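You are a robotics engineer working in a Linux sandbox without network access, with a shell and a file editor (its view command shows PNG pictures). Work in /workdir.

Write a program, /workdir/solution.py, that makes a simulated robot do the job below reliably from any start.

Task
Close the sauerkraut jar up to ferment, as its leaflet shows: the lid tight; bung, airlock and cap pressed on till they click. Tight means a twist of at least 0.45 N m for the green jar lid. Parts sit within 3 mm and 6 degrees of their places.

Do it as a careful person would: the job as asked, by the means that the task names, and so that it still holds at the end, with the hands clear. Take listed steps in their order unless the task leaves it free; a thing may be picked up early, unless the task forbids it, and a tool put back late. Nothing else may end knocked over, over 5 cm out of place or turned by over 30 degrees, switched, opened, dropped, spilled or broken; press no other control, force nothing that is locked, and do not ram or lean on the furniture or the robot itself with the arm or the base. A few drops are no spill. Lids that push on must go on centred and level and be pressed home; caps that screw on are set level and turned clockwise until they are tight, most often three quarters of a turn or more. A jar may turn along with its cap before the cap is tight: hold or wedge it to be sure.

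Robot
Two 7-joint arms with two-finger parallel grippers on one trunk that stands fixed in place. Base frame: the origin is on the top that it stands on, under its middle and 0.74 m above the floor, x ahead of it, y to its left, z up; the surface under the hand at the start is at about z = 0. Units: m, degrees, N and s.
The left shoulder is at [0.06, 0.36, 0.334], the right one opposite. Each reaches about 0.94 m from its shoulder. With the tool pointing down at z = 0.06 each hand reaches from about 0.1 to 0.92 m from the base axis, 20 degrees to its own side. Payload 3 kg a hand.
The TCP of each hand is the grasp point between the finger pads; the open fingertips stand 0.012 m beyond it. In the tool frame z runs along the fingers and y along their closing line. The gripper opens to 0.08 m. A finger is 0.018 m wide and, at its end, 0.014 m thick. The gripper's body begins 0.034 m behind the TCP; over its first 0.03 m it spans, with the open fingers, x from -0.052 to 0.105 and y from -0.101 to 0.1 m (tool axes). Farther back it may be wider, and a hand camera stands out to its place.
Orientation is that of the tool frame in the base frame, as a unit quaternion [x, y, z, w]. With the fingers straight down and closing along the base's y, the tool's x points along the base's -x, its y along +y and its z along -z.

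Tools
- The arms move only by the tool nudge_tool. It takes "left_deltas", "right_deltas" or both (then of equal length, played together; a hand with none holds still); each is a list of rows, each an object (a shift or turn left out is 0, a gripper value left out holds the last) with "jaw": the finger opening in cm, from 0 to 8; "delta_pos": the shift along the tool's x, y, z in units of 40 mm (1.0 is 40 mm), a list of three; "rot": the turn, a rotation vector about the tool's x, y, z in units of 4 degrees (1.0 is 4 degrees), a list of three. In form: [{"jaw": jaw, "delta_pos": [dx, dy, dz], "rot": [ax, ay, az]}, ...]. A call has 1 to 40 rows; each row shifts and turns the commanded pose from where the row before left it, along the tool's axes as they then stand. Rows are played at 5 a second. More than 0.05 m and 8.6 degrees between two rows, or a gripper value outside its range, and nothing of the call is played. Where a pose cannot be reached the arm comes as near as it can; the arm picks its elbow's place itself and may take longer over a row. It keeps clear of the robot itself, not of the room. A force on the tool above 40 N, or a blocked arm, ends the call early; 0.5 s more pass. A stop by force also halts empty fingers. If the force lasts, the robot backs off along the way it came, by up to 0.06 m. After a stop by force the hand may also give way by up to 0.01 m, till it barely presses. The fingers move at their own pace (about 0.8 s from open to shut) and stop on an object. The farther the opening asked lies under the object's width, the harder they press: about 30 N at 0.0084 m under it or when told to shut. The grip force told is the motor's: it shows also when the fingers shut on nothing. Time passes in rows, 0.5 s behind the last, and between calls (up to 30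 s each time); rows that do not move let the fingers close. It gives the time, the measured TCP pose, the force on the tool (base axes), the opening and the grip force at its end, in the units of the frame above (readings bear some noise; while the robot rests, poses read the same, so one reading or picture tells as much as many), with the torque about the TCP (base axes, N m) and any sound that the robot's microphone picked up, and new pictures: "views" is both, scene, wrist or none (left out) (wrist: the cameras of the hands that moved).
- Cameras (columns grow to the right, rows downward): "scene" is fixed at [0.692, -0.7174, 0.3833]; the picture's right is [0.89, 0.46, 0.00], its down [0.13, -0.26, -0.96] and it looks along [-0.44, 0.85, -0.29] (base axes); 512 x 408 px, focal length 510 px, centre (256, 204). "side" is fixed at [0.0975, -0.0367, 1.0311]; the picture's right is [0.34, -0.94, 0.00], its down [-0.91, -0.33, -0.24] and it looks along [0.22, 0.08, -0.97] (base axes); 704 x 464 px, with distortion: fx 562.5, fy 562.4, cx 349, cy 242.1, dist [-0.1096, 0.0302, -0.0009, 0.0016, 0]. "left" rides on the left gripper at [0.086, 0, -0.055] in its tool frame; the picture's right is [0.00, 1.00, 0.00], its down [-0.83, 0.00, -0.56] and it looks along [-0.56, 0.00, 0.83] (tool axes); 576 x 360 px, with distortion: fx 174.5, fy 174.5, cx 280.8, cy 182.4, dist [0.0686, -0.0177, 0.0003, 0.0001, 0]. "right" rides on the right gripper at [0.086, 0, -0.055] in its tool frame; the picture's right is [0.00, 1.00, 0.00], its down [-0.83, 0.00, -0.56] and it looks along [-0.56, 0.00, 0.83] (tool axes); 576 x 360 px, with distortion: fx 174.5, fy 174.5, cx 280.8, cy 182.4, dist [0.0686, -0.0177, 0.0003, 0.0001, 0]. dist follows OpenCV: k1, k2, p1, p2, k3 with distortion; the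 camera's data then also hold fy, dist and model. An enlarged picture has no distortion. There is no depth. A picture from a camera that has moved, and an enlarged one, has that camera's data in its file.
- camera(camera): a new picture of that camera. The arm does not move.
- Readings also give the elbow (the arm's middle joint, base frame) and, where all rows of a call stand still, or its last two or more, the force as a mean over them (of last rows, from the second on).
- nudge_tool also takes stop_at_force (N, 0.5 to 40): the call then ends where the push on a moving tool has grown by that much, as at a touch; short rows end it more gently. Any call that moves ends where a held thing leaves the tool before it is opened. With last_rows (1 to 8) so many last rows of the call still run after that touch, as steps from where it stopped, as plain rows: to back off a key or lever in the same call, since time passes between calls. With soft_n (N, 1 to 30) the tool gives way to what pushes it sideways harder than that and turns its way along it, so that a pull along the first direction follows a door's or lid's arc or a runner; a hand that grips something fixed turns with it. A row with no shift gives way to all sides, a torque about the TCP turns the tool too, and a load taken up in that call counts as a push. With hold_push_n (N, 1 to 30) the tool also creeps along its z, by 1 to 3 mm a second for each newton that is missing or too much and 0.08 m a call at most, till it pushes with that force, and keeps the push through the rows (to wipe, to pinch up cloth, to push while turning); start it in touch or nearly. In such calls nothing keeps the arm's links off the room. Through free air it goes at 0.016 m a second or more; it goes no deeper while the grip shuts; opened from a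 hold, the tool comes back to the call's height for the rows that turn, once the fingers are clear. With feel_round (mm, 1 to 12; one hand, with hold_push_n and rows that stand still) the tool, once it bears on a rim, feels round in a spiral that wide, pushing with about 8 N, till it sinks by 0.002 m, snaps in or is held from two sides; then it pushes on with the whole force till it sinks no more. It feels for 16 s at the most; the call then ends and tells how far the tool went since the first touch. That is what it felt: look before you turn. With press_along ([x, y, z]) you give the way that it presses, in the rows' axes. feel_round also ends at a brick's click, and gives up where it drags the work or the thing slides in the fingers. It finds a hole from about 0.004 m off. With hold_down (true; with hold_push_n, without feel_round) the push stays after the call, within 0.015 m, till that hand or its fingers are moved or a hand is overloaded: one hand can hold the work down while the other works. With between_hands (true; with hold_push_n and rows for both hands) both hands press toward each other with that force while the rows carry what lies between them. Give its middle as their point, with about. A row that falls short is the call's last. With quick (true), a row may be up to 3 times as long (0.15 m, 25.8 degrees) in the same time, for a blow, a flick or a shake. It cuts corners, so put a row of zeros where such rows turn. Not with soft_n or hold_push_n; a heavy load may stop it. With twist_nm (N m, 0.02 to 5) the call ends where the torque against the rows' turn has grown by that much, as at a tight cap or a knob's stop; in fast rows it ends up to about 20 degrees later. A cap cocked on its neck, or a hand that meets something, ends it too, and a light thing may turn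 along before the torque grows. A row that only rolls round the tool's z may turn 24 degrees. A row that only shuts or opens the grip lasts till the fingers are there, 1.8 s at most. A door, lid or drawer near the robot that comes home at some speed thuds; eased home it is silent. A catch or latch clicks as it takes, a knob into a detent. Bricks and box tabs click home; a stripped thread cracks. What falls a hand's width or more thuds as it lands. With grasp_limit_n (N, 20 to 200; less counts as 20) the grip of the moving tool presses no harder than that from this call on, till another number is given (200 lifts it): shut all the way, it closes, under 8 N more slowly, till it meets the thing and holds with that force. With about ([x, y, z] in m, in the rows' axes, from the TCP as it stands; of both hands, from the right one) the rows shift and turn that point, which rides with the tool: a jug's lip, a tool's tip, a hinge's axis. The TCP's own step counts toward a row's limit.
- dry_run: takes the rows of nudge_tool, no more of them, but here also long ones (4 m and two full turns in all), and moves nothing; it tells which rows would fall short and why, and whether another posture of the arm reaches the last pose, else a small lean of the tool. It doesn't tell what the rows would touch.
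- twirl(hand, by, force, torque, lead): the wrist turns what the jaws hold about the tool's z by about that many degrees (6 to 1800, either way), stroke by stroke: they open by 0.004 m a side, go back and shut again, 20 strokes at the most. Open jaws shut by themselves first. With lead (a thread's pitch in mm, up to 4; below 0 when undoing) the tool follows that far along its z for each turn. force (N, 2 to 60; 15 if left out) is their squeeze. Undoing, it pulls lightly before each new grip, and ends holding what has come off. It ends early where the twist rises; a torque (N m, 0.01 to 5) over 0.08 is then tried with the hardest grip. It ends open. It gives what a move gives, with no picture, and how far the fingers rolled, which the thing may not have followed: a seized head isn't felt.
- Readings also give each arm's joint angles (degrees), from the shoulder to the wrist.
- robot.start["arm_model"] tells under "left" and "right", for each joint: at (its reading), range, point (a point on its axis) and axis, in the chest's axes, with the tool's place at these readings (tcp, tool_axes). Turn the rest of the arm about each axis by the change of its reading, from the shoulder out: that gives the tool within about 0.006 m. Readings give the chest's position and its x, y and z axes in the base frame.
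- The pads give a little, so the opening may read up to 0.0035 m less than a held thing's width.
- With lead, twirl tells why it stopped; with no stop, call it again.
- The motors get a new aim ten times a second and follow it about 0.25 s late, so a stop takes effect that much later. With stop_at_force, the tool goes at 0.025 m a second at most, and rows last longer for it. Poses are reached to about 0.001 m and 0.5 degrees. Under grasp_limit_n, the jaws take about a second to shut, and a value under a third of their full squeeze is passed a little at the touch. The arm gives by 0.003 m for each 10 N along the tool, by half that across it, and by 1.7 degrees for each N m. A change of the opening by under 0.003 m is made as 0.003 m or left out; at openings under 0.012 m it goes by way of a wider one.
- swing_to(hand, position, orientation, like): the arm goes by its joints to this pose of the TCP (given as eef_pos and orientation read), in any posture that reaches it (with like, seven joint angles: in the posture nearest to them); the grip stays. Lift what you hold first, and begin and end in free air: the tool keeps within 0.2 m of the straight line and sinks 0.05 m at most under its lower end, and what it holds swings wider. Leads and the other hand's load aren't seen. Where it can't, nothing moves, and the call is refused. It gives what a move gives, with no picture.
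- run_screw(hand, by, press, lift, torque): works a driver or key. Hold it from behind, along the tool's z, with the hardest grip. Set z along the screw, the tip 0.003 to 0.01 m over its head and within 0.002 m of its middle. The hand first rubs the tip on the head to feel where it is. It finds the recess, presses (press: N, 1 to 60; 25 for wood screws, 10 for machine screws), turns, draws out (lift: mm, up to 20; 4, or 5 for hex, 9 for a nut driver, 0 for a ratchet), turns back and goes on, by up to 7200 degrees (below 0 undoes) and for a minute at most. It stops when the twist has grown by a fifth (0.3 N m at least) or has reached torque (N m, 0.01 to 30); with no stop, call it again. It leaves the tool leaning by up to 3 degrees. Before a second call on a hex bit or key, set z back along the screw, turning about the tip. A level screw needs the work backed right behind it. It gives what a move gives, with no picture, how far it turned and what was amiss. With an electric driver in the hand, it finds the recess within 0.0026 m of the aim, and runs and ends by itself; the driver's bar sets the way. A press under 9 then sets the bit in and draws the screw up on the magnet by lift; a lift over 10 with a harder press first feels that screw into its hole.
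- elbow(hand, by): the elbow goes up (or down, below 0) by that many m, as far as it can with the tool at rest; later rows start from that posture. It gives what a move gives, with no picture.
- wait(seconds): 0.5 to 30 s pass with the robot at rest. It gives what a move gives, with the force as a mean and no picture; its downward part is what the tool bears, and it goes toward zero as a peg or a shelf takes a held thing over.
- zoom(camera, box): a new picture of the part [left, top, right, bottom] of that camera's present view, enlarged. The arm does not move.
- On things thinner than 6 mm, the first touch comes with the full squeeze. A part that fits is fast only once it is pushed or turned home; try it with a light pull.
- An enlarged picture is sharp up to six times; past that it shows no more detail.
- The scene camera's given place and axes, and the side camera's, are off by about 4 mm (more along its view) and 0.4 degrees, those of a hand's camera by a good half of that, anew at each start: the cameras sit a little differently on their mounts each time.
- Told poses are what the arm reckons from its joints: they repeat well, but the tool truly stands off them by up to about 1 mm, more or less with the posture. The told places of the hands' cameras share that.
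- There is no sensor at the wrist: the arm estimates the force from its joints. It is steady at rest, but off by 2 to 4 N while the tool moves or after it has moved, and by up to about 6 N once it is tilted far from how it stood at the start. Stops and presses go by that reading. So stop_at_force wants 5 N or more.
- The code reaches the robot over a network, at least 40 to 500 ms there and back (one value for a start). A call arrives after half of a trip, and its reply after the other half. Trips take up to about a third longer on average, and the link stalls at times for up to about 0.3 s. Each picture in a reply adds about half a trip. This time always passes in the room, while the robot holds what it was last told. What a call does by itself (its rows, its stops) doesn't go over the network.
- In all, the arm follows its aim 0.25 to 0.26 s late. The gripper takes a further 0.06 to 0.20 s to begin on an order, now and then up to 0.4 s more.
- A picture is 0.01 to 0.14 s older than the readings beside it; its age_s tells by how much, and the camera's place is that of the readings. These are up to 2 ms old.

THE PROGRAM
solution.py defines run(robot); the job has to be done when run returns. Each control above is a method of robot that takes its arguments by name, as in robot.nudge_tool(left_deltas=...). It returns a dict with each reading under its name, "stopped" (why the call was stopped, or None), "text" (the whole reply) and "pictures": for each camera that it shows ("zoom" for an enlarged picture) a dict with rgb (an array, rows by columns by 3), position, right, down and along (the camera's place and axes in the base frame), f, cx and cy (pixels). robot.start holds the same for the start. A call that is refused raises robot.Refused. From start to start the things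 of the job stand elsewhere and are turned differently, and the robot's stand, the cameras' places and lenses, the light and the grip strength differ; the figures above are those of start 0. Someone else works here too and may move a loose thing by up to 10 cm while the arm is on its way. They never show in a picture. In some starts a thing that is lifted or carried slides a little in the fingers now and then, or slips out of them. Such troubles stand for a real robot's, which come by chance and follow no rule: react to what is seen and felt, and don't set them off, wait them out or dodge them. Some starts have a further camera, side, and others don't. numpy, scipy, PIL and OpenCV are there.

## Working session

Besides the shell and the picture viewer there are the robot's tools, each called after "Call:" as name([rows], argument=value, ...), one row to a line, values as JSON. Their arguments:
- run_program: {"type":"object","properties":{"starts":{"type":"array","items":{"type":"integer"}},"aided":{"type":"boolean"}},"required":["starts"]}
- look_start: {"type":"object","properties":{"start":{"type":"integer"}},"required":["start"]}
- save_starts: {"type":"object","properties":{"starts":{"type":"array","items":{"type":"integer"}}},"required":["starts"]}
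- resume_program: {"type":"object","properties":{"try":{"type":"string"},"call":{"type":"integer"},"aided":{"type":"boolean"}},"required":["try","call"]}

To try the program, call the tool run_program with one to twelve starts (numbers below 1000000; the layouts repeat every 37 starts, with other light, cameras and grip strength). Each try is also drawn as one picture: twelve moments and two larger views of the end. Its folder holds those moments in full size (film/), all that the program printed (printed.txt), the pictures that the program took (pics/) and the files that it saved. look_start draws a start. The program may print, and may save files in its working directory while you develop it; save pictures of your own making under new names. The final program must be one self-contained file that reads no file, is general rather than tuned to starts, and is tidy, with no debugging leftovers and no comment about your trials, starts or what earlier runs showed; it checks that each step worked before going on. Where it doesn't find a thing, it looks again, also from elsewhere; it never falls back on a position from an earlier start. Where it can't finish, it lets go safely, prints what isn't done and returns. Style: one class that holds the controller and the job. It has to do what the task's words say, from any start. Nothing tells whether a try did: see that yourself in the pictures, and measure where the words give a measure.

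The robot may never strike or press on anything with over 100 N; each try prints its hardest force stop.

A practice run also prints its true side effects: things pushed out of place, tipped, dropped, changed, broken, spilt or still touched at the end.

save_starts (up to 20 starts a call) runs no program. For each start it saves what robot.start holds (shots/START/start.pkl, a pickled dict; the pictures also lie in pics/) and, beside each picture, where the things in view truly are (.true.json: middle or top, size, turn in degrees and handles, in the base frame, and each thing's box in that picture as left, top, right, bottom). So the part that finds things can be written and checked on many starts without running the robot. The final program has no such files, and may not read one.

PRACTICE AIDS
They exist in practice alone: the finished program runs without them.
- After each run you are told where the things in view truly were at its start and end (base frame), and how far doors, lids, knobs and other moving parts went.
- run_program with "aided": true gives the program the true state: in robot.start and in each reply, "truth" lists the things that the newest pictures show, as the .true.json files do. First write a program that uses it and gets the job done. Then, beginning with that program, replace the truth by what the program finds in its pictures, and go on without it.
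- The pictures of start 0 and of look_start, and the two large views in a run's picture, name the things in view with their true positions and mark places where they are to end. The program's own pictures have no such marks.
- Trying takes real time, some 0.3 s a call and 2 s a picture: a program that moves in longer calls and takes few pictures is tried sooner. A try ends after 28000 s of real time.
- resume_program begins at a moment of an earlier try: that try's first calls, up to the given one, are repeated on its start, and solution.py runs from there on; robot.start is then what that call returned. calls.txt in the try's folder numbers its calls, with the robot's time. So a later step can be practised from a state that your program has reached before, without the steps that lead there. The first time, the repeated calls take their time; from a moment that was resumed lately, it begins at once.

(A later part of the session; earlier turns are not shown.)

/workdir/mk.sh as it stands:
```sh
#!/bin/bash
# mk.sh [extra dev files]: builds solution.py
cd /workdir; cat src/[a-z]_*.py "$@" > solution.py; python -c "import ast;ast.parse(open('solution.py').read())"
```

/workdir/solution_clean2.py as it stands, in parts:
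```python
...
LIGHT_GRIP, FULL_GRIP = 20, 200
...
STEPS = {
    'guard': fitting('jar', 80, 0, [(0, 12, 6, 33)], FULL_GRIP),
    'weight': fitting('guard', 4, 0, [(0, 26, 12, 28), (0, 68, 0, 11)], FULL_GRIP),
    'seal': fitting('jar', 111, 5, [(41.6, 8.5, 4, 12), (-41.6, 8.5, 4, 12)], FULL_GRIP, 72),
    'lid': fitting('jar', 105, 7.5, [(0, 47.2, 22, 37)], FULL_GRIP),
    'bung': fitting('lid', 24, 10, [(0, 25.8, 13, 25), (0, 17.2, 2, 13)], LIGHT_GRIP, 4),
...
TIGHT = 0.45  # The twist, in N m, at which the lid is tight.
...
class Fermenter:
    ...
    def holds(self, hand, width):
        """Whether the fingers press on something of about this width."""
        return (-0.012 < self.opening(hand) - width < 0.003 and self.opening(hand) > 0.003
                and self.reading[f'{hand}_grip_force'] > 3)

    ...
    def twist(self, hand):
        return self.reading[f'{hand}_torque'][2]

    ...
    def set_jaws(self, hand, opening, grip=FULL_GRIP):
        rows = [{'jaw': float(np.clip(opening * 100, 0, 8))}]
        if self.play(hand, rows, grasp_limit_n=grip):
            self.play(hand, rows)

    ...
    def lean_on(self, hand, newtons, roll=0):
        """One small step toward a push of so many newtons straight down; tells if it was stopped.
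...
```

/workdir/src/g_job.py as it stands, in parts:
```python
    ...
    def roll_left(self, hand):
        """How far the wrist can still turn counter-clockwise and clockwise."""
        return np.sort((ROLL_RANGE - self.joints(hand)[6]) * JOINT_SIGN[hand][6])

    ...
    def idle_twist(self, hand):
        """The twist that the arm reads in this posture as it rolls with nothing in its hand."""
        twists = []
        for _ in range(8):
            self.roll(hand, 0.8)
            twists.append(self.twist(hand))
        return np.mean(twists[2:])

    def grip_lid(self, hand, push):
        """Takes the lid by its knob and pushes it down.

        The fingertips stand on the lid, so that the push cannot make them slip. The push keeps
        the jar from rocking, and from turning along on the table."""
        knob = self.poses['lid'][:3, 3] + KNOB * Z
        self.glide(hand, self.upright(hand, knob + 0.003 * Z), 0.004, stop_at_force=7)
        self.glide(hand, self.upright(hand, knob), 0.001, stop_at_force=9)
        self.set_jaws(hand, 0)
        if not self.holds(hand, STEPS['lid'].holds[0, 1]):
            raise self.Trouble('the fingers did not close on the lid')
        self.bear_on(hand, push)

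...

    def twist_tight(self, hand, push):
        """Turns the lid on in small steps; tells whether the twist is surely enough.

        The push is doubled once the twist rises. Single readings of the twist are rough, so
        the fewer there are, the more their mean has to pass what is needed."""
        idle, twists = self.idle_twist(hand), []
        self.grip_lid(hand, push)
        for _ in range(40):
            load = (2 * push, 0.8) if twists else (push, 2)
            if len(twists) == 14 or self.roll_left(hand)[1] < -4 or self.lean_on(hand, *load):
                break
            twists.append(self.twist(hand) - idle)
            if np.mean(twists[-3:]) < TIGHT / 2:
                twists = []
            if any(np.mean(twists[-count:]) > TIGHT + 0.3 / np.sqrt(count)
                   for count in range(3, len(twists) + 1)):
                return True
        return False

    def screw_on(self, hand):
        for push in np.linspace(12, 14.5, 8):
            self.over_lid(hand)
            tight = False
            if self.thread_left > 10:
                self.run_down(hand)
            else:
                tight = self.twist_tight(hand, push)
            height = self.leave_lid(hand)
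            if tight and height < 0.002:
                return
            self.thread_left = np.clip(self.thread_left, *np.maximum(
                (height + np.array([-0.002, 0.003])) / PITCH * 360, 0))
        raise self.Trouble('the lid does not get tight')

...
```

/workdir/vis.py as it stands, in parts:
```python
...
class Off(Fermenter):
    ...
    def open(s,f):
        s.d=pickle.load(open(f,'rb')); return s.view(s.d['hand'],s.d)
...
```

```bash
cd /workdir && cat src/b_arm.py; grep -nE "^(TIGHT|PITCH|THREAD|KNOB|ROLL_RANGE|EASY)" src/*.py
```

```text
# The arms.
HANDS = ('left', 'right')
OTHER = {'left': 'right', 'right': 'left'}
SHOULDER = {'left': np.array([0.06, 0.36, 0.334]), 'right': np.array([0.06, -0.36, 0.334])}
JOINT_SIGN = {'left': np.array([-1, 1, -1, -1, -1, -1, -1]),
              'right': np.array([1, 1, 1, -1, 1, -1, 1])}
JOINT_ZERO = np.array([0, 0, 0, 0, 0, 180, 0])
JOINT_LOW = np.array([-164, -99, -164, 6, -164, -33, -209])
JOINT_HIGH = np.array([164, 99, 164, 174, 164, 179, 119])
ROLL_RANGE = np.array([JOINT_LOW[6] + 12, JOINT_HIGH[6] - 12])
EASY_POSTURE = np.array([25, 0, 0, 130, 0, 55, -45])
EASY_RANGE = np.array([120, 90, 90, 150, 110, 110, 250])
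PARKED = np.array([-65, -20, 0, 135, 0, 65, -45])
UPPER_ARM, FOREARM, ELBOW_OFFSET, WRIST_OFFSET, TOOL_LENGTH = 0.316, 0.384, 0.0825, 0.088, 0.207
LINKS = [shift(X * across) @ turn(X, twist) @ shift(Z * along) for across, twist, along in (
    (0, 0, 0), (0, -90, 0), (0, 90, UPPER_ARM), (ELBOW_OFFSET, 90, 0),
    (-ELBOW_OFFSET, -90, FOREARM), (0, 90, 0), (WRIST_OFFSET, 90, 0))]
FLANGE = shift(Z * TOOL_LENGTH) @ turn(Z, 180)
POINTING_DOWN = turn(Y, 180)
LIGHT_GRIP, FULL_GRIP = 20, 200
CAMERA = shift([0.086, 0, -0.055]) @ turn(Y, -34.17) @ turn(Z, 90)

# The robot as spheres (x, y, z, radius). A finger is given from its pad's face.
FINGER = np.array(
    [(x, y, z, 2) for x in (-7, 0, 7) for y in (2, 12) for z in (10, 3, -4)]
    + [(0, 12, -14, 10), (0, 16, -26, 11)]) / 1000
PALM = np.array(
    beads((0, -84, -56, 25), (0, 84, -56, 25), 9) + beads((0, -74, -86, 35), (0, 74, -86, 35), 6)
    + [(-39, 0, -54, 21), (-39, 0, -70, 21), (93, 0, -66, 25), (70, 0, -78, 15), (50, 0, -87, 15),
       (0, 0, -125, 50), (0, 0, -160, 52), (48, 48, -125, 26), (48, -48, -125, 26)]) / 1000
LIMBS = {link: np.array(spheres) / 1000 for link, spheres in {
    2: beads((0, 0, -190, 70), (0, 0, -70, 70), 3) + [(82, 45, 0, 70), (82, -45, 0, 70)],
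    4: beads((0, 0, -300, 72), (0, 0, -210, 72), 2) + beads((0, 65, -150, 50), (0, 75, -70, 45), 2)
    + [(0, 55, 0, 70)],
    5: [(0, 0, 0, 65), (88, 30, 0, 62), (88, -10, 0, 60)]}.items()}
COLUMN = np.array(
    beads((0, 0, -190, 135), (0, 0, -70, 105), 3)
    + [(0, 0, 0, 135), (-10, 0, -290, 120), (-80, 0, -290, 120)]) / 1000
BULGES, BULGE_RADIUS = np.outer([0.075, -0.075], Z), 0.125
MAST = np.array(
    beads((10, 0, 100, 45), (-150, 0, 860, 45), 16) + beads((-70, 0, 90, 60), (70, 0, 90, 60), 3)
    + [(0, 0, 30, 60)]) / 1000
# Corners of a finger's dark pad, and the boxes of a finger and the palm that hide a camera's view.
PAD = [(9, 9.4, 9.1), (9, 8.8, -5.7), (-9, 8.2, -5.5), (9, 2, 9.1), (9, 2, -5.7), (-9, 2, -5.5)]
BLINDS = [((-10, 10), (-1.5, 15), (-6, 13)), ((-11.5, 11.5), (7, 28), (-22, -5)),
          ((-11.5, 11.5), (11, 28), (-40, -20)), ((-24, 24), (-50, 100), (-45, -33))]


def arm_frames(hand, joints):
    """The frames of the seven joints and of the tool, for each row of joint angles."""
    frame, frames = shift(SHOULDER[hand]), []
    for link, angle in zip(LINKS, (np.atleast_2d(joints) * JOINT_SIGN[hand] + JOINT_ZERO).T):
        frame = frame @ link @ turn(Z, angle)
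        frames.append(frame)
    return np.stack(frames + [frame @ FLANGE], 1)


def arm_postures(hand, tools, last_joint):
    """The four postures that reach each tool pose with the last joint as given; else nan."""
    def dot(first, second):
        return (first * second).sum(-1, keepdims=True)

    q7 = np.radians(last_joint * JOINT_SIGN[hand][6])[..., None]
    x7, y7, z7 = -tools[..., :3, 0], -tools[..., :3, 1], tools[..., :3, 2]
    x6 = np.cos(q7) * x7 - np.sin(q7) * y7
    span = SHOULDER[hand] - tools[..., :3, 3] + TOOL_LENGTH * z7 + WRIST_OFFSET * x6
    upper, fore = np.hypot(UPPER_ARM, ELBOW_OFFSET), np.hypot(FOREARM, ELBOW_OFFSET)
    postures = []
    with np.errstate(invalid='ignore', divide='ignore'):
        q4 = (np.arccos((upper ** 2 + fore ** 2 - dot(span, span)) / (2 * upper * fore)) - np.pi
              - np.arctan2(ELBOW_OFFSET, UPPER_ARM) - np.arctan2(ELBOW_OFFSET, FOREARM))
        across = ELBOW_OFFSET * (1 - np.cos(q4)) - UPPER_ARM * np.sin(q4)
        along = ELBOW_OFFSET * np.sin(q4) - UPPER_ARM * np.cos(q4) - FOREARM
        a, b = dot(span, x6), -dot(span, z7)
        for wrist in (1, -1):
            q6 = np.arctan2(a, b) + wrist * np.arccos(along / np.hypot(a, b))
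            q6 = (q6 + 0.5) % (2 * np.pi) - 0.5
            z5, x5 = np.sin(q6) * x6 - np.cos(q6) * z7, np.cos(q6) * x6 + np.sin(q6) * z7
            x4 = (span - along * z5) / across
            z4 = np.cross(x4, z5)
            q5 = np.arctan2(-dot(x5, z4), dot(x5, x4))
            x3, z3 = np.cos(q4) * x4 - np.sin(q4) * z5, np.sin(q4) * x4 + np.cos(q4) * z5
            for side in (1, -1):
                q1 = np.arctan2(side * z3[..., 1:2], side * z3[..., :1])
                q2 = side * np.arccos(np.clip(z3[..., 2:], -1, 1))
                q3 = np.arctan2(-side * z4[..., 2:], -side * x3[..., 2:])
                postures.append(np.concatenate(np.broadcast_arrays(q1, q2, q3, q4, q5, q6, q7), -1))
    return (np.degrees(np.stack(postures, -2)) - JOINT_ZERO) * JOINT_SIGN[hand]


def follow(hand, joints, tools):
    """The postures that reach the tool poses from these with the least motion, and the misses."""
    for _ in range(5):
        frames = arm_frames(hand, joints)
        axes = frames[:, :7, :3, 2] * JOINT_SIGN[hand][:, None]
        effects = np.dstack([np.cross(axes, frames[:, 7:, :3, 3] - frames[:, :7, :3, 3]), axes / 5])
        miss = np.c_[tools[:, :3, 3] - frames[:, 7, :3, 3],
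                     np.radians(turn_of(tools @ np.linalg.inv(frames[:, 7]))) / 5]
        gram = np.swapaxes(effects, 1, 2) @ effects + 1e-4 * np.eye(6)
        joints = joints + np.degrees(effects @ np.linalg.solve(gram, miss[..., None]))[..., 0]
    return joints, np.linalg.norm(miss, axis=1)


def strain(joints):
    """What speaks against a posture: joints near their ends, or far from their easy angles."""
    spare = np.minimum(joints - JOINT_LOW, JOINT_HIGH - joints)
    costs = (4 / np.maximum(spare, 1) + ((joints - EASY_POSTURE) / EASY_RANGE) ** 2).sum(-1)
    return np.where(spare.min(-1) > 3, costs, np.inf)


def way_out(tools):
    """The way nearest to straight up in which open fingers slide off what lies between them."""
    across = tools[..., :3, 1]
    return unit(Z - across * across[..., 2:] * (np.abs(across[..., 2:]) < 0.8))


def hand_spheres(opening):
    finger = FINGER + [0, opening / 2, 0, 0]
    return np.vstack([finger, finger * [1, -1, 1, 1], PALM])


def arm_spheres(frames):
    """Middles and radii of the spheres that make up an arm, from the upper arm to the palm."""
    links = {**LIMBS, 7: PALM}
    middles = [carry(frames[:, link], spheres[:, :3]) for link, spheres in links.items()]
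    return np.concatenate(middles, 1), np.vstack(list(links.values()))[:, 3]


src/b_arm.py:10:ROLL_RANGE = np.array([JOINT_LOW[6] + 12, JOINT_HIGH[6] - 12])
src/b_arm.py:11:EASY_POSTURE = np.array([25, 0, 0, 130, 0, 55, -45])
src/b_arm.py:12:EASY_RANGE = np.array([120, 90, 90, 150, 110, 110, 250])
src/c_shapes.py:138:KNOB = 0.0325  # Height of the TCP over the lid's foot when the fingers hold its knob.
src/c_shapes.py:139:PITCH, THREAD = 0.005, 540  # The lid's thread: lead for each turn, and degrees to its end.
src/c_shapes.py:140:TIGHT = 0.45  # The twist, in N m, at which the lid is tight.
```

```bash
cd /workdir && for f in runs/07[4-9]*/log.txt runs/08*/log.txt; do if grep -q "passed its limit" $f; then echo "## $f"; grep -B2 -A1 "passed its limit" $f | cut -c1-230; fi; done; sed -n 250,257p runs/094_start129/calls.txt; grep -E "^(23[5-6]|26[01]) " runs/094_start129/swings.txt
```

```text
## runs/074_start1/log.txt
[332 310] @ var 0 dt 1.6 20.4/5 20.4/6 20.4/6 rose 12 tilt 0
[333 310] !! MOVED bung [0.403, -0.233, 0.025] 0 -> [0.403, -0.232, 0.013] 0
[339 318]    nudge_tool right {} stopped in row 1 (right hand): the force on the tool passed its limit  [] F [ 1.4  0.2 -0.4] T [-0.23, 0.08, -0.28] at [ 402.6 -231.8   25.1]
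[341 319] !! MOVED bung [0.403, -0.232, 0.013] 1 -> [0.404, -0.231, 0.025] 1
## runs/074_start32/log.txt
[68 83] @ var 2 dt 1.9 18.5/10 18.5/10 18.5/10 rose 8 tilt 0
[69 83] !! MOVED bung [0.427, -0.145, 0.023] 0 -> [0.427, -0.145, 0.013] 0
[75 92]    nudge_tool right {} stopped in row 1 (right hand): the force on the tool passed its limit  [] F [-0.8 -2.9  5.3] T [0.36, 0.03, 0.0] at [ 427.7 -144.8   26.7]
[77 93] !! MOVED bung [0.426, -0.146, 0.013] 0 -> [0.426, -0.146, 0.023] 0
## runs/074_start33/log.txt
[319 343]    nudge_tool right {} stopped in row 1 (right hand): the held thing left the tool; the comma [] F [ 0.7 -0.5  0.6] T [0.18, 0.04, 0.03] at [ 320.6 -136.3   34.8] 0.015 29.9
[322 346] @ var 6 dt 2.5 25.9/0 15.0/30! 17.8/14 17.6/0 rose -2 tilt 7
[323 348]    nudge_tool right {} stopped in row 3 (right hand): the force on the tool passed its limit  [] F [-0.5 -1.   4.4] T [0.17, -0.06, -0.03] at [ 320.3 -136.9   41.6]
[329 355]    nudge_tool right {} stopped in row 1 (right hand): the held thing left the tool; the comma [] F [-0.2 -0.7 -0.2] T [0.14, -0.03, 0.1] at [ 319.1 -134.7   33.7] 0.0192 9.5
## runs/074_start36/log.txt
[69 71] @ var 2 dt 1.5 17.8/15 17.8/15 17.8/15 rose 10 tilt 0
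[70 71] !! MOVED bung [0.286, -0.047, 0.024] 0 -> [0.286, -0.047, 0.014] 0
[76 79]    nudge_tool right {} stopped in row 1 (right hand): the force on the tool passed its limit  [] F [ 0.1  0.3 -0.2] T [-0.16, -0.1, 0.13] at [286.3 -47.   26.1]
[78 80] !! MOVED bung [0.286, -0.047, 0.013] 1 -> [0.285, -0.047, 0.024] 1
--
[211 203] @ var 2 dt 1.8 17.8/14 17.8/14 17.8/14 rose 11 tilt 0
[212 203] !! MOVED bung [0.281, -0.046, 0.025] 0 -> [0.281, -0.046, 0.015] 0
[218 210]    nudge_tool right {} stopped in row 1 (right hand): the force on the tool passed its limit  [] F [0.4 1.1 0.3] T [0.09, -0.28, 0.2] at [281.  -46.2  25.7]
[220 211] !! MOVED bung [0.28, -0.045, 0.013] 0 -> [0.28, -0.045, 0.024] 0
--
[343 326] @ var 1 dt 1.2 18.2/17 19.4/8 19.4/8 rose 13 tilt 0
[344 326] !! MOVED bung [0.278, -0.045, 0.026] 0 -> [0.277, -0.045, 0.013] 0
[350 333]    nudge_tool right {} stopped in row 1 (right hand): the force on the tool passed its limit  [] F [ 1.1 -0.3  3.3] T [-0.01, -0.14, 0.11] at [276.4 -44.5  26.5]
[352 334] !! MOVED bung [0.276, -0.045, 0.013] 0 -> [0.276, -0.046, 0.023] 0
## runs/074_start7/log.txt
[212 237] @ var 2 dt 1.8 18.9/13 18.9/13 18.9/13 rose 11 tilt 0
[213 237] !! MOVED bung [0.355, -0.126, 0.034] 0 -> [0.355, -0.126, 0.022] 1
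[219 245]    nudge_tool right {} stopped in row 1 (right hand): the force on the tool passed its limit  [] F [-0.2 -0.2 -1.2] T [-0.04, 0.07, -0.12] at [ 355.  -125.9   33.7]
[221 246] !! MOVED bung [0.356, -0.127, 0.022] 1 -> [0.357, -0.127, 0.034] 1
## runs/075_start21/log.txt
[121 215] * off seat seal True [1.1 5.3 0.3]
[131 233] * press [-2.7  2.3 25.7] 0.6
[132 235]    nudge_tool left {} stopped in row 5 (left hand): the force on the tool passed its limit a [] F [-2.  -0.1  1.5] T [-0.1, -0.25, 0.04] at [323.7  -2.3 135.2]
[134 238] now guard [ 0  0 97] t0 weight [ 0  0 98] t0 seal [  0  -1 117] t0
## runs/079_start55/log.txt
[192 261]   shut 0.0473 39.7
[195 268] * run down True 0 [-7.5  2.  10.5]
[200 273]    nudge_tool left {} stopped in row 2 (left hand): the force on the tool passed its limit a [] F [ 1.6  2.2 -1. ] T [0.15, 0.15, -0.08] at [239.5  52.8 139.3]
[201 273] * TWIST False 4 1/11/4 25/11/4 49/18/2 59/20/4 z 139.3 jar 83 rel 342
## runs/085_start55/log.txt
[158 269]    nudge_tool left {} stopped in row 2 (left hand): the force on the tool passed its limit a [] F [-0.2  0.4 -0.4] T [0.46, -0.32, -0.03] at [239.2  52.9 139.5]
[233 316]    nudge_tool left {} stopped in row 2 (left hand): the force on the tool passed its limit a [] F [0.3 0.4 0.7] T [0.26, 0.08, 0.04] at [236.2  53.1 139.3]
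[259 334]    nudge_tool left {} stopped in row 2 (left hand): the force on the tool passed its limit a [] F [1.7 1.3 0. ] T [0.19, 0.19, -0.01] at [235.2  52.8 139.3]
[315 387] FINAL guard [ 0  1 97] t0 weight [ 0  1 98] t0 seal [  1   1 117] t0 lid [  0   0 123] t0 bung [  -8 -187   22] t0 body [ 125 -186   27] t90 bell [  30 -132   27] t0 cap [  22 -236   16] t0
## runs/086_start38/log.txt
[230 335]    nudge_tool left {} stopped in row 2 (left hand): the force on the tool passed its limit a [] F [1.  1.1 1.6] T [-0.19, 0.33, 0.08] at [285.2  53.3 139.1]
[251 350]    nudge_tool left {} stopped in row 2 (left hand): the force on the tool passed its limit a [] F [ 2.8  0.8 -0.4] T [0.03, 0.24, 0.2] at [285.2  53.9 139.1]
[309 403] FINAL guard [ 0  1 97] t0 weight [ 0  1 98] t0 seal [  0  -1 117] t0 lid [  0   0 123] t0 bung [ 109 -285   13] t0 body [  76 -171   27] t90 bell [ -21 -153   27] t0 cap [ -64 -259   13] t19
## runs/087_start104/log.txt
[158 391] !! GUARD [-2.  2.]
[243 489]    nudge_tool left {} stopped in row 2 (left hand): the force on the tool passed its limit a [] F [0.3 0.2 0.3] T [0.01, 0.23, -0.05] at [331.4  41.4 139.7]
[258 509]    nudge_tool left {} stopped in row 2 (left hand): the force on the tool passed its limit a [] F [-0.9  0.6  0.9] T [-0.01, 0.32, -0.08] at [331.4  41.4 139.7]
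[312 586] FINAL guard [-2  2 97] t0 weight [-1  2 98] t0 seal [  0   0 117] t0 lid [  0   0 123] t0 bung [ -14 -181   22] t0 body [  52 -384   18] t90 bell [ 50 -71  10] t89 cap [ -50 -266   12] t16
## runs/088_start42/log.txt
[423 540] * grip lid 0 jar -133 rel 198
[426 546]   shut 0.0462 40.2
[437 558]    nudge_tool right {} stopped in row 2 (right hand): the force on the tool passed its limit  [] F [ 0.9 -1.1  6.5] T [-0.11, 1.16, 0.29] at [342.4  22.7 139.3]
[437 558] @ cal right idle 0.08 slip 0.81 net 0.73 F 24 n 9 
--
[456 576] * grip lid 0 jar -140 rel 198
[459 581]   shut 0.0463 40.0
[473 596]    nudge_tool right {} stopped in row 2 (right hand): the force on the tool passed its limit  [] F [ 0.  -4.5  5.3] T [0.09, 0.28, 0.07] at [341.3  23.6 139.2]
[473 596] @ cal right idle 0.18 slip 0.88 net 0.70 F 24 n 13 
250 334.9 s nudge_tool
251 335.9 s nudge_tool
252 337.0 s nudge_tool
253 338.0 s nudge_tool
254 339.1 s nudge_tool
255 340.4 s nudge_tool
256 341.8 s nudge_tool
257 342.6 s nudge_tool
235 left [ 68.7 -20.3  -9.9 162.3  -5.6  37.8 -60. ] [ 65.8 -20.   -6.7 162.3  -3.6  37.7 -61.5]
236 left [ 62.4 -20.   -2.9 162.4  -1.6  37.6   0.3] [ 59.1 -19.9   0.8 162.4   0.4  37.4  -0.9]
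261 left [ 62.4 -20.6  -2.8 162.9  -1.6  37.6   0.3] [ 60.8 -20.5  -1.1 162.9  -0.6  37.8  -0.6]
```

```bash
cd /workdir && for d in runs/079* runs/08[5-8]* runs/09[34]*; do [ -f $d/log.txt ] && echo "$(basename $d) grip $(grep -E 'shut 0.04[4-9]' $d/log.txt | tail -1 | awk '{print $NF}') stops $(grep -c 'passed its limit' $d/log.txt)"; done | sort -k3 -n | column -c 200; grep -n "FULL_GRIP\|LIGHT_GRIP" src/*.py
```

```text
src/b_arm.py:20:LIGHT_GRIP, FULL_GRIP = 20, 200
src/c_shapes.py:126:    'guard': fitting('jar', 80, 0, [(0, 12, 6, 33)], FULL_GRIP),
src/c_shapes.py:127:    'weight': fitting('guard', 4, 0, [(0, 26, 12, 28), (0, 68, 0, 11)], FULL_GRIP),
src/c_shapes.py:128:    'seal': fitting('jar', 111, 5, [(41.6, 8.5, 4, 12), (-41.6, 8.5, 4, 12)], FULL_GRIP, 72),
src/c_shapes.py:129:    'lid': fitting('jar', 105, 7.5, [(0, 47.2, 22, 37)], FULL_GRIP),
src/c_shapes.py:130:    'bung': fitting('lid', 24, 10, [(0, 25.8, 13, 25), (0, 17.2, 2, 13)], LIGHT_GRIP, 4),
src/c_shapes.py:131:    'body': fitting('bung', 5, 8.5, [(0, 36, 26, 75)], LIGHT_GRIP, 20),
src/c_shapes.py:132:    'bell': fitting('body', 30, 19, [(0, 21, 0, 35)], LIGHT_GRIP),
src/c_shapes.py:133:    'cap': fitting('body', 66, 1.5, [(0, 42, 0, 13)], LIGHT_GRIP, 12),
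src/e_move.py:87:    def set_jaws(self, hand, opening, grip=FULL_GRIP):bash: column: command not found
```

```bash
cd /workdir && for d in runs/079* runs/08[0-8]* runs/09[34]*; do [ -f $d/log.txt ] && echo "$(grep -E 'shut 0.04[4-9]' $d/log.txt | tail -1 | awk '{print $NF}') $(basename $d | sed 's/start//') s$(grep -c 'passed its limit' $d/log.txt)"; done | sort -n | paste -sd'|'
```

```text
26.9 079_40 s0|27.8 093_130 s0|28.0 094_130 s0|28.7 088_56 s0|30.1 079_54 s0|30.5 093_26 s0|30.8 088_103 s0|30.9 094_26 s0|31.2 082_103 s0|31.2 088_26 s0|31.3 079_51 s0|31.7 079_49 s0|32.3 088_57 s0|32.5 079_43 s0|32.9 082_107 s0|33.0 088_107 s0|33.1 088_24 s0|34.1 079_38 s0|36.0 079_52 s0|36.4 079_41 s0|37.6 088_15 s0|37.6 093_134 s0|37.9 094_134 s0|38.0 094_15 s0|38.3 088_104 s0|38.5 082_110 s0|38.6 093_15 s0|38.8 079_47 s0|38.9 094_129 s1|39.0 079_46 s0|39.0 082_104 s0|39.0 088_18 s0|39.4 088_110 s0|39.5 079_55 s1|39.7 079_42 s0|40.0 088_42 s2|40.0 088_55 s0|40.2 094_42 s0| 080_42 s0| 083_110 s0| 084_42 s0| 085_55 s3| 086_38 s2| 087_104 s2
```

```bash
cd /workdir && python - <<'E'
p='src/b_arm.py'; s=open(p).read()
s=s.replace("LIGHT_GRIP, FULL_GRIP = 20, 200","LIGHT_GRIP, FIRM_GRIP, FULL_GRIP = 20, 30, 200"); open(p,'w').write(s)
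p='src/g_job.py'; s=open(p).read()
old='''        self.set_jaws(hand, 0)
        if not self.holds(hand, STEPS['lid']'''
assert s.count(old)==1; s=s.replace(old,old.replace("(hand, 0)","(hand, 0, FIRM_GRIP)"))
a=s.index("    def twist_tight"); b=s.index("    def screw_on")
s=s[:a]+'''    def twist_tight(self, hand, push):
        """Turns the lid on in small steps; tells whether the twist is enough.

        The push is doubled once the twist rises. Single readings of the twist are rough, so
        the fewer there are, the more their mean has to pass what is needed."""
        idle, twists, risen = self.idle_twist(hand), [], False
        self.grip_lid(hand, push)
        for _ in range(40):
            load = (2 * push, 0.8) if risen else (push, 2)
            if self.roll_left(hand)[1] < -4 or self.lean_on(hand, *load):
                break
            twists.append(self.twist(hand) - idle)
            if np.mean(twists[-3:]) < TIGHT / 2:
                twists = []
            risen = risen or bool(twists)
            if any(np.mean(twists[-count:]) > TIGHT + 0.3 / np.sqrt(count)
                   for count in range(3, len(twists) + 1)):
                return True
            if len(twists) == 16:
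                return np.mean(twists[4:]) > TIGHT
        return False

'''+s[b:]
open(p,'w').write(s)
E
./mk.sh; grep -nE "truth|pickle|open\(|Dev|mark\(" solution.py; awk 'length>100' solution.py | wc -l; cp solution.py solution_clean3.py; cp -r src src_old9; diff solution_clean2.py solution.py
```

```text
0
93c93
< LIGHT_GRIP, FULL_GRIP = 20, 200
---
> LIGHT_GRIP, FIRM_GRIP, FULL_GRIP = 20, 30, 200
658a659,664
>     def ease_off(self, hand):
>         """Takes a push back the way that it came, so that the jar is not drawn sideways."""
>         for _ in range(8):
>             if self.force(hand)[2] < 7 or self.lean_on(hand, 0):
>                 return
> 
1415c1421,1422
<         self.glide(hand, shift(Z * 0.012) @ self.tool(hand), 0.003)
---
>         self.ease_off(hand)
>         self.glide(hand, shift(Z * 0.008) @ self.tool(hand), 0.003)
1503c1510
<         self.set_jaws(hand, 0)
---
>         self.set_jaws(hand, 0, FIRM_GRIP)
1510c1517
<         self.glide(hand, shift(Z * self.force(hand)[2] * 0.00025) @ self.tool(hand), 0.003)
---
>         self.ease_off(hand)
1525c1532
<         """Turns the lid on in small steps; tells whether the twist is surely enough.
---
>         """Turns the lid on in small steps; tells whether the twist is enough.
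1529c1536
<         idle, twists = self.idle_twist(hand), []
---
>         idle, twists, risen = self.idle_twist(hand), [], False
1532,1533c1539,1540
<             load = (2 * push, 0.8) if twists else (push, 2)
<             if len(twists) == 14 or self.roll_left(hand)[1] < -4 or self.lean_on(hand, *load):
---
>             load = (2 * push, 0.8) if risen else (push, 2)
>             if self.roll_left(hand)[1] < -4 or self.lean_on(hand, *load):
1537a1545
>             risen = risen or bool(twists)
1540a1549,1550
>             if len(twists) == 16:
>                 return np.mean(twists[4:]) > TIGHT
```

Call:
run_program(starts=[160,161,162,163,164,165,166,167,168,169,170,171])

```text
start 160: the program ran to its end; ended at 530 s after 396 calls; force stops 0; side effects: none; picture: runs/095_start160/film.png
truly, at the start (base frame, m): sauerkraut jar middle [0.339, 0.093, 0.059], turned -172.0 degrees; cabbage guard middle [0.258, 0.445, 0.027], turned -177.0 degrees; stoneware weight middle [0.223, 0.28, 0.02], turned 54.0 degrees; jar seal middle [0.467, 0.471, 0.012], turned -43.0 degrees; airlock bell middle [0.421, -0.194, 0.018], turned 72.0 degrees; green jar lid middle [0.417, 0.321, 0.028], turned -180.0 degrees; rubber bung middle [0.33, -0.011, 0.022], turned 26.0 degrees; airlock body middle [0.399, -0.091, 0.027], turned -77.0 degrees; airlock cap middle [0.271, -0.02, 0.012], turned -178.0 degrees; fermenting jar leaflet middle [0.627, 0.033, 0.133], turned -92.0 degrees; jar parts board middle [0.366, 0.325, 0.005], turned -91.0 degrees
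truly, at the end (base frame, m): sauerkraut jar middle [0.34, 0.093, 0.059], turned -174.0 degrees; cabbage guard middle [0.339, 0.093, 0.097], turned 113.0 degrees; stoneware weight middle [0.34, 0.093, 0.098], turned 74.0 degrees; jar seal middle [0.34, 0.092, 0.117], turned -82.0 degrees; airlock bell middle [0.341, 0.093, 0.182], turned 103.0 degrees; green jar lid middle [0.34, 0.093, 0.123], turned -34.0 degrees; rubber bung middle [0.34, 0.093, 0.141], turned 11.0 degrees; airlock body middle [0.34, 0.093, 0.172], turned -26.0 degrees; airlock cap middle [0.34, 0.093, 0.207], turned 87.0 degrees

start 161: the program ran to its end; ended at 663 s after 417 calls; force stops 0; side effects: none; picture: runs/095_start161/film.png
truly, at the start (base frame, m): sauerkraut jar middle [0.324, 0.007, 0.059], turned -73.0 degrees; cabbage guard middle [0.254, 0.306, 0.027], turned 98.0 degrees; stoneware weight middle [0.245, 0.188, 0.024], turned -90.0 degrees; jar seal middle [0.419, 0.308, 0.015], turned -158.0 degrees; airlock bell middle [0.396, -0.284, 0.018], turned -19.0 degrees; green jar lid middle [0.351, 0.164, 0.028], turned 170.0 degrees; rubber bung middle [0.262, -0.125, 0.011], turned 47.0 degrees; airlock body middle [0.485, -0.084, 0.018], turned -127.0 degrees; airlock cap middle [0.291, -0.184, 0.016], turned -137.0 degrees; fermenting jar leaflet middle [0.613, 0.012, 0.133], turned -86.0 degrees; airlock board middle [0.355, -0.19, 0.017], turned -90.0 degrees; jar parts board middle [0.335, 0.233, 0.005], turned -93.0 degrees
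truly, at the end (base frame, m): sauerkraut jar middle [0.325, 0.006, 0.059], turned -80.0 degrees; cabbage guard middle [0.323, 0.002, 0.097], turned 33.0 degrees; stoneware weight middle [0.324, 0.002, 0.098], turned -48.0 degrees; jar seal middle [0.325, 0.005, 0.117], turned 175.0 degrees; airlock bell middle [0.326, 0.006, 0.182], turned -10.0 degrees; green jar lid middle [0.325, 0.006, 0.123], turned -21.0 degrees; rubber bung middle [0.325, 0.006, 0.141], turned 9.0 degrees; airlock body middle [0.325, 0.006, 0.172], turned 122.0 degrees; airlock cap middle [0.325, 0.006, 0.207], turned 15.0 degrees

start 162: the program ran to its end; ended at 670 s after 481 calls; force stops 0; side effects: none; picture: runs/095_start162/film.png
truly, at the start (base frame, m): sauerkraut jar middle [0.332, 0.091, 0.059], turned 108.0 degrees; cabbage guard middle [0.232, 0.474, 0.024], turned 176.0 degrees; stoneware weight middle [0.263, 0.308, 0.024], turned 93.0 degrees; jar seal middle [0.456, 0.42, 0.012], turned -29.0 degrees; airlock bell middle [0.227, 0.004, 0.018], turned -52.0 degrees; green jar lid middle [0.373, 0.262, 0.028], turned -93.0 degrees; rubber bung middle [0.268, -0.063, 0.022], turned 6.0 degrees; airlock body middle [0.42, -0.281, 0.018], turned 101.0 degrees; airlock cap middle [0.345, -0.055, 0.016], turned 70.0 degrees; fermenting jar leaflet middle [0.58, 0.117, 0.133], turned -88.0 degrees; jar parts board middle [0.316, 0.325, 0.005], turned -93.0 degrees
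truly, at the end (base frame, m): sauerkraut jar middle [0.333, 0.092, 0.059], turned 96.0 degrees; cabbage guard middle [0.335, 0.091, 0.097], turned -127.0 degrees; stoneware weight middle [0.335, 0.092, 0.098], turned 49.0 degrees; jar seal middle [0.333, 0.091, 0.117], turned -136.0 degrees; airlock bell middle [0.333, 0.091, 0.182], turned 8.0 degrees; green jar lid middle [0.333, 0.092, 0.123], turned 45.0 degrees; rubber bung middle [0.333, 0.092, 0.141], turned 36.0 degrees; airlock body middle [0.333, 0.092, 0.172], turned -94.0 degrees; airlock cap middle [0.333, 0.092, 0.207], turned 91.0 degrees

start 163: the program ran to its end; ended at 709 s after 417 calls; force stops 0; side effects: none; picture: runs/095_start163/film.png
truly, at the start (base frame, m): sauerkraut jar middle [0.347, 0.014, 0.059], turned 92.0 degrees; cabbage guard middle [0.255, 0.278, 0.027], turned 151.0 degrees; stoneware weight middle [0.305, 0.163, 0.024], turned -90.0 degrees; jar seal middle [0.46, 0.302, 0.015], turned 85.0 degrees; airlock bell middle [0.306, -0.098, 0.018], turned -109.0 degrees; green jar lid middle [0.43, 0.165, 0.028], turned -90.0 degrees; rubber bung middle [0.375, -0.195, 0.022], turned 24.0 degrees; airlock body middle [0.427, -0.078, 0.018], turned -151.0 degrees; airlock cap middle [0.291, -0.218, 0.016], turned -12.0 degrees; fermenting jar leaflet middle [0.625, 0.052, 0.133], turned -90.0 degrees; airlock board middle [0.363, -0.213, 0.017], turned -77.0 degrees
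truly, at the end (base frame, m): sauerkraut jar middle [0.345, 0.014, 0.059], turned 88.0 degrees; cabbage guard middle [0.342, 0.014, 0.097], turned -179.0 degrees; stoneware weight middle [0.342, 0.015, 0.098], turned -3.0 degrees; jar seal middle [0.345, 0.014, 0.117], turned 22.0 degrees; airlock bell middle [0.346, 0.014, 0.182], turned -98.0 degrees; green jar lid middle [0.345, 0.014, 0.123], turned 82.0 degrees; rubber bung middle [0.345, 0.014, 0.141], turned 84.0 degrees; airlock body middle [0.345, 0.014, 0.172], turned -167.0 degrees; airlock cap middle [0.345, 0.014, 0.207], turned 107.0 degrees

start 164: the program ran to its end; ended at 584 s after 432 calls; force stops 0; side effects: none; picture: runs/095_start164/film.png
truly, at the start (base frame, m): sauerkraut jar middle [0.321, 0.018, 0.059], turned 174.0 degrees; cabbage guard middle [0.214, 0.278, 0.027], turned -13.0 degrees; stoneware weight middle [0.22, 0.167, 0.024], turned -132.0 degrees; jar seal middle [0.422, 0.354, 0.013], turned 77.0 degrees; airlock bell middle [0.397, -0.157, 0.018], turned -135.0 degrees; green jar lid middle [0.379, 0.193, 0.028], turned 49.0 degrees; rubber bung middle [0.321, -0.185, 0.022], turned 60.0 degrees; airlock body middle [0.357, -0.373, 0.018], turned 94.0 degrees; airlock cap middle [0.297, -0.116, 0.014], turned -32.0 degrees; fermenting jar leaflet middle [0.583, 0.021, 0.133], turned -91.0 degrees; airlock board middle [0.294, -0.202, 0.017], turned -83.0 degrees; jar parts board middle [0.326, 0.233, 0.005], turned -84.0 degrees
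truly, at the end (base frame, m): sauerkraut jar middle [0.316, -0.033, 0.059], turned 159.0 degrees; cabbage guard middle [0.316, -0.033, 0.097], turned 9.0 degrees; stoneware weight middle [0.317, -0.033, 0.098], turned -123.0 degrees; jar seal middle [0.316, -0.033, 0.117], turned 38.0 degrees; airlock bell middle [0.315, -0.032, 0.182], turned -136.0 degrees; green jar lid middle [0.316, -0.033, 0.123], turned -134.0 degrees; rubber bung middle [0.316, -0.033, 0.142], turned 53.0 degrees; airlock body middle [0.316, -0.033, 0.172], turned 57.0 degrees; airlock cap middle [0.316, -0.033, 0.207], turned 39.0 degrees

start 165: the program ran to its end; ended at 599 s after 384 calls; force stops 0; side effects: none; picture: runs/095_start165/film.png
truly, at the start (base frame, m): sauerkraut jar middle [0.326, 0.082, 0.059], turned 95.0 degrees; cabbage guard middle [0.236, 0.407, 0.025], turned 42.0 degrees; stoneware weight middle [0.278, 0.29, 0.024], turned -28.0 degrees; jar seal middle [0.424, 0.458, 0.015], turned 117.0 degrees; airlock bell middle [0.286, -0.019, 0.027], turned -48.0 degrees; green jar lid middle [0.426, 0.289, 0.028], turned -93.0 degrees; rubber bung middle [0.262, -0.083, 0.013], turned -98.0 degrees; airlock body middle [0.354, -0.055, 0.027], turned 40.0 degrees; airlock cap middle [0.323, -0.161, 0.016], turned 12.0 degrees; fermenting jar leaflet middle [0.628, 0.211, 0.133], turned -90.0 degrees; jar parts board middle [0.369, 0.352, 0.005], turned -93.0 degrees; airlock board middle [0.355, -0.09, 0.017], turned -90.0 degrees
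truly, at the end (base frame, m): sauerkraut jar middle [0.327, 0.081, 0.059], turned 93.0 degrees; cabbage guard middle [0.327, 0.081, 0.097], turned -10.0 degrees; stoneware weight middle [0.327, 0.081, 0.098], turned -9.0 degrees; jar seal middle [0.328, 0.081, 0.117], turned 80.0 degrees; airlock bell middle [0.327, 0.082, 0.182], turned -52.0 degrees; green jar lid middle [0.327, 0.081, 0.123], turned 79.0 degrees; rubber bung middle [0.327, 0.081, 0.141], turned -111.0 degrees; airlock body middle [0.327, 0.082, 0.172], turned -45.0 degrees; airlock cap middle [0.327, 0.082, 0.207], turned 59.0 degrees

start 166: the program ran to its end; ended at 666 s after 419 calls; force stops 0; side effects: none; picture: runs/095_start166/film.png
truly, at the start (base frame, m): sauerkraut jar middle [0.239, 0.053, 0.059], turned 84.0 degrees; cabbage guard middle [0.192, 0.386, 0.027], turned 38.0 degrees; stoneware weight middle [0.214, 0.223, 0.024], turned 132.0 degrees; jar seal middle [0.308, 0.41, 0.015], turned -62.0 degrees; airlock bell middle [0.265, -0.079, 0.027], turned -41.0 degrees; green jar lid middle [0.36, 0.257, 0.028], turned -74.0 degrees; rubber bung middle [0.227, -0.134, 0.022], turned 173.0 degrees; airlock body middle [0.36, -0.133, 0.027], turned 45.0 degrees; airlock cap middle [0.257, -0.183, 0.016], turned -80.0 degrees; fermenting jar leaflet middle [0.572, 0.03, 0.133], turned -93.0 degrees; airlock board middle [0.292, -0.135, 0.017], turned -80.0 degrees
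truly, at the end (base frame, m): sauerkraut jar middle [0.24, 0.051, 0.059], turned 75.0 degrees; cabbage guard middle [0.241, 0.051, 0.097], turned 41.0 degrees; stoneware weight middle [0.241, 0.052, 0.098], turned 155.0 degrees; jar seal middle [0.24, 0.05, 0.117], turned -53.0 degrees; airlock bell middle [0.24, 0.052, 0.182], turned -5.0 degrees; green jar lid middle [0.24, 0.051, 0.123], turned 86.0 degrees; rubber bung middle [0.24, 0.051, 0.141], turned -22.0 degrees; airlock body middle [0.24, 0.051, 0.172], turned -27.0 degrees; airlock cap middle [0.24, 0.051, 0.207], turned 61.0 degrees

start 167: the program ran to its end; ended at 684 s after 448 calls; force stops 0; side effects: none; picture: runs/095_start167/film.png
truly, at the start (base frame, m): sauerkraut jar middle [0.262, 0.002, 0.059], turned -32.0 degrees; cabbage guard middle [0.2, 0.288, 0.027], turned 78.0 degrees; stoneware weight middle [0.185, 0.165, 0.024], turned 115.0 degrees; jar seal middle [0.36, 0.335, 0.015], turned -65.0 degrees; airlock bell middle [0.275, -0.084, 0.01], turned -5.0 degrees; green jar lid middle [0.359, 0.169, 0.028], turned -91.0 degrees; rubber bung middle [0.383, -0.144, 0.022], turned 61.0 degrees; airlock body middle [0.377, -0.339, 0.018], turned -161.0 degrees; airlock cap middle [0.256, -0.197, 0.016], turned -55.0 degrees; fermenting jar leaflet middle [0.558, 0.045, 0.133], turned -87.0 degrees; airlock board middle [0.305, -0.188, 0.017], turned -91.0 degrees; jar parts board middle [0.299, 0.229, 0.005], turned -91.0 degrees
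truly, at the end (base frame, m): sauerkraut jar middle [0.26, 0.0, 0.059], turned -42.0 degrees; cabbage guard middle [0.26, 0.001, 0.097], turned 105.0 degrees; stoneware weight middle [0.261, 0.001, 0.098], turned 89.0 degrees; jar seal middle [0.261, 0.0, 0.117], turned -110.0 degrees; airlock bell middle [0.26, 0.0, 0.182], turned -142.0 degrees; green jar lid middle [0.26, 0.0, 0.123], turned 54.0 degrees; rubber bung middle [0.26, 0.0, 0.141], turned 86.0 degrees; airlock body middle [0.26, 0.0, 0.172], turned 79.0 degrees; airlock cap middle [0.26, 0.0, 0.207], turned 74.0 degrees

start 168: the program ran to its end; ended at 646 s after 464 calls; force stops 0; side effects: none; picture: runs/095_start168/film.png
truly, at the start (base frame, m): sauerkraut jar middle [0.352, 0.057, 0.059], turned -119.0 degrees; cabbage guard middle [0.297, 0.432, 0.024], turned -88.0 degrees; stoneware weight middle [0.319, 0.229, 0.024], turned -118.0 degrees; jar seal middle [0.475, 0.365, 0.015], turned 92.0 degrees; airlock bell middle [0.257, -0.098, 0.01], turned -90.0 degrees; green jar lid middle [0.43, 0.236, 0.028], turned -87.0 degrees; rubber bung middle [0.432, -0.187, 0.022], turned 149.0 degrees; airlock body middle [0.364, -0.234, 0.024], turned -164.0 degrees; airlock cap middle [0.44, -0.065, 0.012], turned 98.0 degrees; fermenting jar leaflet middle [0.641, 0.027, 0.133], turned -90.0 degrees; jar parts board middle [0.367, 0.293, 0.005], turned -87.0 degrees; airlock board middle [0.355, -0.14, 0.017], turned -90.0 degrees
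truly, at the end (base frame, m): sauerkraut jar middle [0.352, 0.055, 0.059], turned -124.0 degrees; cabbage guard middle [0.352, 0.055, 0.097], turned -41.0 degrees; stoneware weight middle [0.352, 0.054, 0.098], turned 86.0 degrees; jar seal middle [0.352, 0.055, 0.117], turned 56.0 degrees; airlock bell middle [0.351, 0.055, 0.182], turned -114.0 degrees; green jar lid middle [0.352, 0.055, 0.123], turned 69.0 degrees; rubber bung middle [0.352, 0.055, 0.141], turned -150.0 degrees; airlock body middle [0.352, 0.055, 0.172], turned 6.0 degrees; airlock cap middle [0.352, 0.055, 0.207], turned 143.0 degrees

start 169: the program ran to its end; ended at 535 s after 393 calls; force stops 0; side effects: none; picture: runs/095_start169/film.png
truly, at the start (base frame, m): sauerkraut jar middle [0.324, -0.002, 0.059], turned 117.0 degrees; cabbage guard middle [0.265, 0.324, 0.027], turned -99.0 degrees; stoneware weight middle [0.248, 0.176, 0.022], turned 137.0 degrees; jar seal middle [0.429, 0.336, 0.015], turned 130.0 degrees; airlock bell middle [0.37, -0.176, 0.027], turned -58.0 degrees; green jar lid middle [0.443, 0.172, 0.028], turned -87.0 degrees; rubber bung middle [0.448, -0.064, 0.013], turned -69.0 degrees; airlock body middle [0.368, -0.293, 0.018], turned -100.0 degrees; airlock cap middle [0.281, -0.119, 0.013], turned -150.0 degrees; fermenting jar leaflet middle [0.629, 0.022, 0.133], turned -92.0 degrees; airlock board middle [0.364, -0.184, 0.017], turned -94.0 degrees; jar parts board middle [0.38, 0.229, 0.005], turned -87.0 degrees
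truly, at the end (base frame, m): sauerkraut jar middle [0.329, -0.074, 0.059], turned 147.0 degrees; cabbage guard middle [0.331, -0.066, 0.097], turned -39.0 degrees; stoneware weight middle [0.331, -0.066, 0.098], turned 73.0 degrees; jar seal middle [0.429, 0.336, 0.015], turned 130.0 degrees; airlock bell middle [0.379, -0.205, 0.027], turned -53.0 degrees; green jar lid middle [0.443, 0.172, 0.028], turned -87.0 degrees; rubber bung middle [0.448, -0.064, 0.013], turned -69.0 degrees; airlock body middle [0.365, -0.332, 0.018], turned -95.0 degrees; airlock cap middle [0.279, -0.135, 0.011], turned 180.0 degrees
Not done: weight, seal, lid, bung, body, bell, cap; the jar is not where it was.

start 170: the program ran to its end; ended at 632 s after 462 calls; force stops 0; side effects: none; picture: runs/095_start170/film.png
truly, at the start (base frame, m): sauerkraut jar middle [0.396, -0.013, 0.059], turned -119.0 degrees; cabbage guard middle [0.238, 0.363, 0.025], turned -164.0 degrees; stoneware weight middle [0.263, 0.208, 0.024], turned 29.0 degrees; jar seal middle [0.466, 0.338, 0.013], turned -35.0 degrees; airlock bell middle [0.324, -0.284, 0.01], turned -4.0 degrees; green jar lid middle [0.4, 0.158, 0.028], turned -99.0 degrees; rubber bung middle [0.352, -0.124, 0.022], turned 177.0 degrees; airlock body middle [0.432, -0.21, 0.026], turned -141.0 degrees; airlock cap middle [0.3, -0.203, 0.016], turned 121.0 degrees; fermenting jar leaflet middle [0.609, 0.023, 0.133], turned -90.0 degrees; airlock board middle [0.354, -0.185, 0.017], turned -89.0 degrees; jar parts board middle [0.35, 0.226, 0.005], turned -99.0 degrees
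truly, at the end (base frame, m): sauerkraut jar middle [0.396, -0.013, 0.059], turned -123.0 degrees; cabbage guard middle [0.395, -0.013, 0.097], turned 80.0 degrees; stoneware weight middle [0.395, -0.013, 0.098], turned -78.0 degrees; jar seal middle [0.396, -0.013, 0.117], turned -85.0 degrees; airlock bell middle [0.397, -0.014, 0.182], turned -55.0 degrees; green jar lid middle [0.396, -0.013, 0.123], turned 53.0 degrees; rubber bung middle [0.396, -0.013, 0.141], turned -172.0 degrees; airlock body middle [0.396, -0.013, 0.172], turned 79.0 degrees; airlock cap middle [0.396, -0.013, 0.207], turned -138.0 degrees

start 171: the program ran to its end; ended at 618 s after 431 calls; force stops 0; side effects: none; picture: runs/095_start171/film.png
truly, at the start (base frame, m): sauerkraut jar middle [0.238, 0.002, 0.059], turned -141.0 degrees; cabbage guard middle [0.213, 0.358, 0.027], turned 171.0 degrees; stoneware weight middle [0.18, 0.164, 0.021], turned -1.0 degrees; jar seal middle [0.379, 0.386, 0.012], turned -164.0 degrees; airlock bell middle [0.338, -0.287, 0.01], turned 177.0 degrees; green jar lid middle [0.391, 0.245, 0.028], turned -119.0 degrees; rubber bung middle [0.212, -0.148, 0.013], turned -179.0 degrees; airlock body middle [0.332, -0.17, 0.027], turned -124.0 degrees; airlock cap middle [0.392, -0.22, 0.013], turned 77.0 degrees; fermenting jar leaflet middle [0.583, -0.011, 0.133], turned -90.0 degrees; airlock board middle [0.305, -0.19, 0.017], turned -90.0 degrees; jar parts board middle [0.32, 0.239, 0.005], turned -93.0 degrees
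truly, at the end (base frame, m): sauerkraut jar middle [0.238, 0.001, 0.059], turned -144.0 degrees; cabbage guard middle [0.238, -0.001, 0.097], turned 166.0 degrees; stoneware weight middle [0.238, -0.001, 0.098], turned -14.0 degrees; jar seal middle [0.238, 0.0, 0.117], turned 143.0 degrees; airlock bell middle [0.239, 0.0, 0.182], turned 19.0 degrees; green jar lid middle [0.238, 0.001, 0.123], turned -1.0 degrees; rubber bung middle [0.238, 0.001, 0.141], turned -8.0 degrees; airlock body middle [0.238, 0.001, 0.172], turned -70.0 degrees; airlock cap middle [0.238, 0.001, 0.207], turned 151.0 degrees
```

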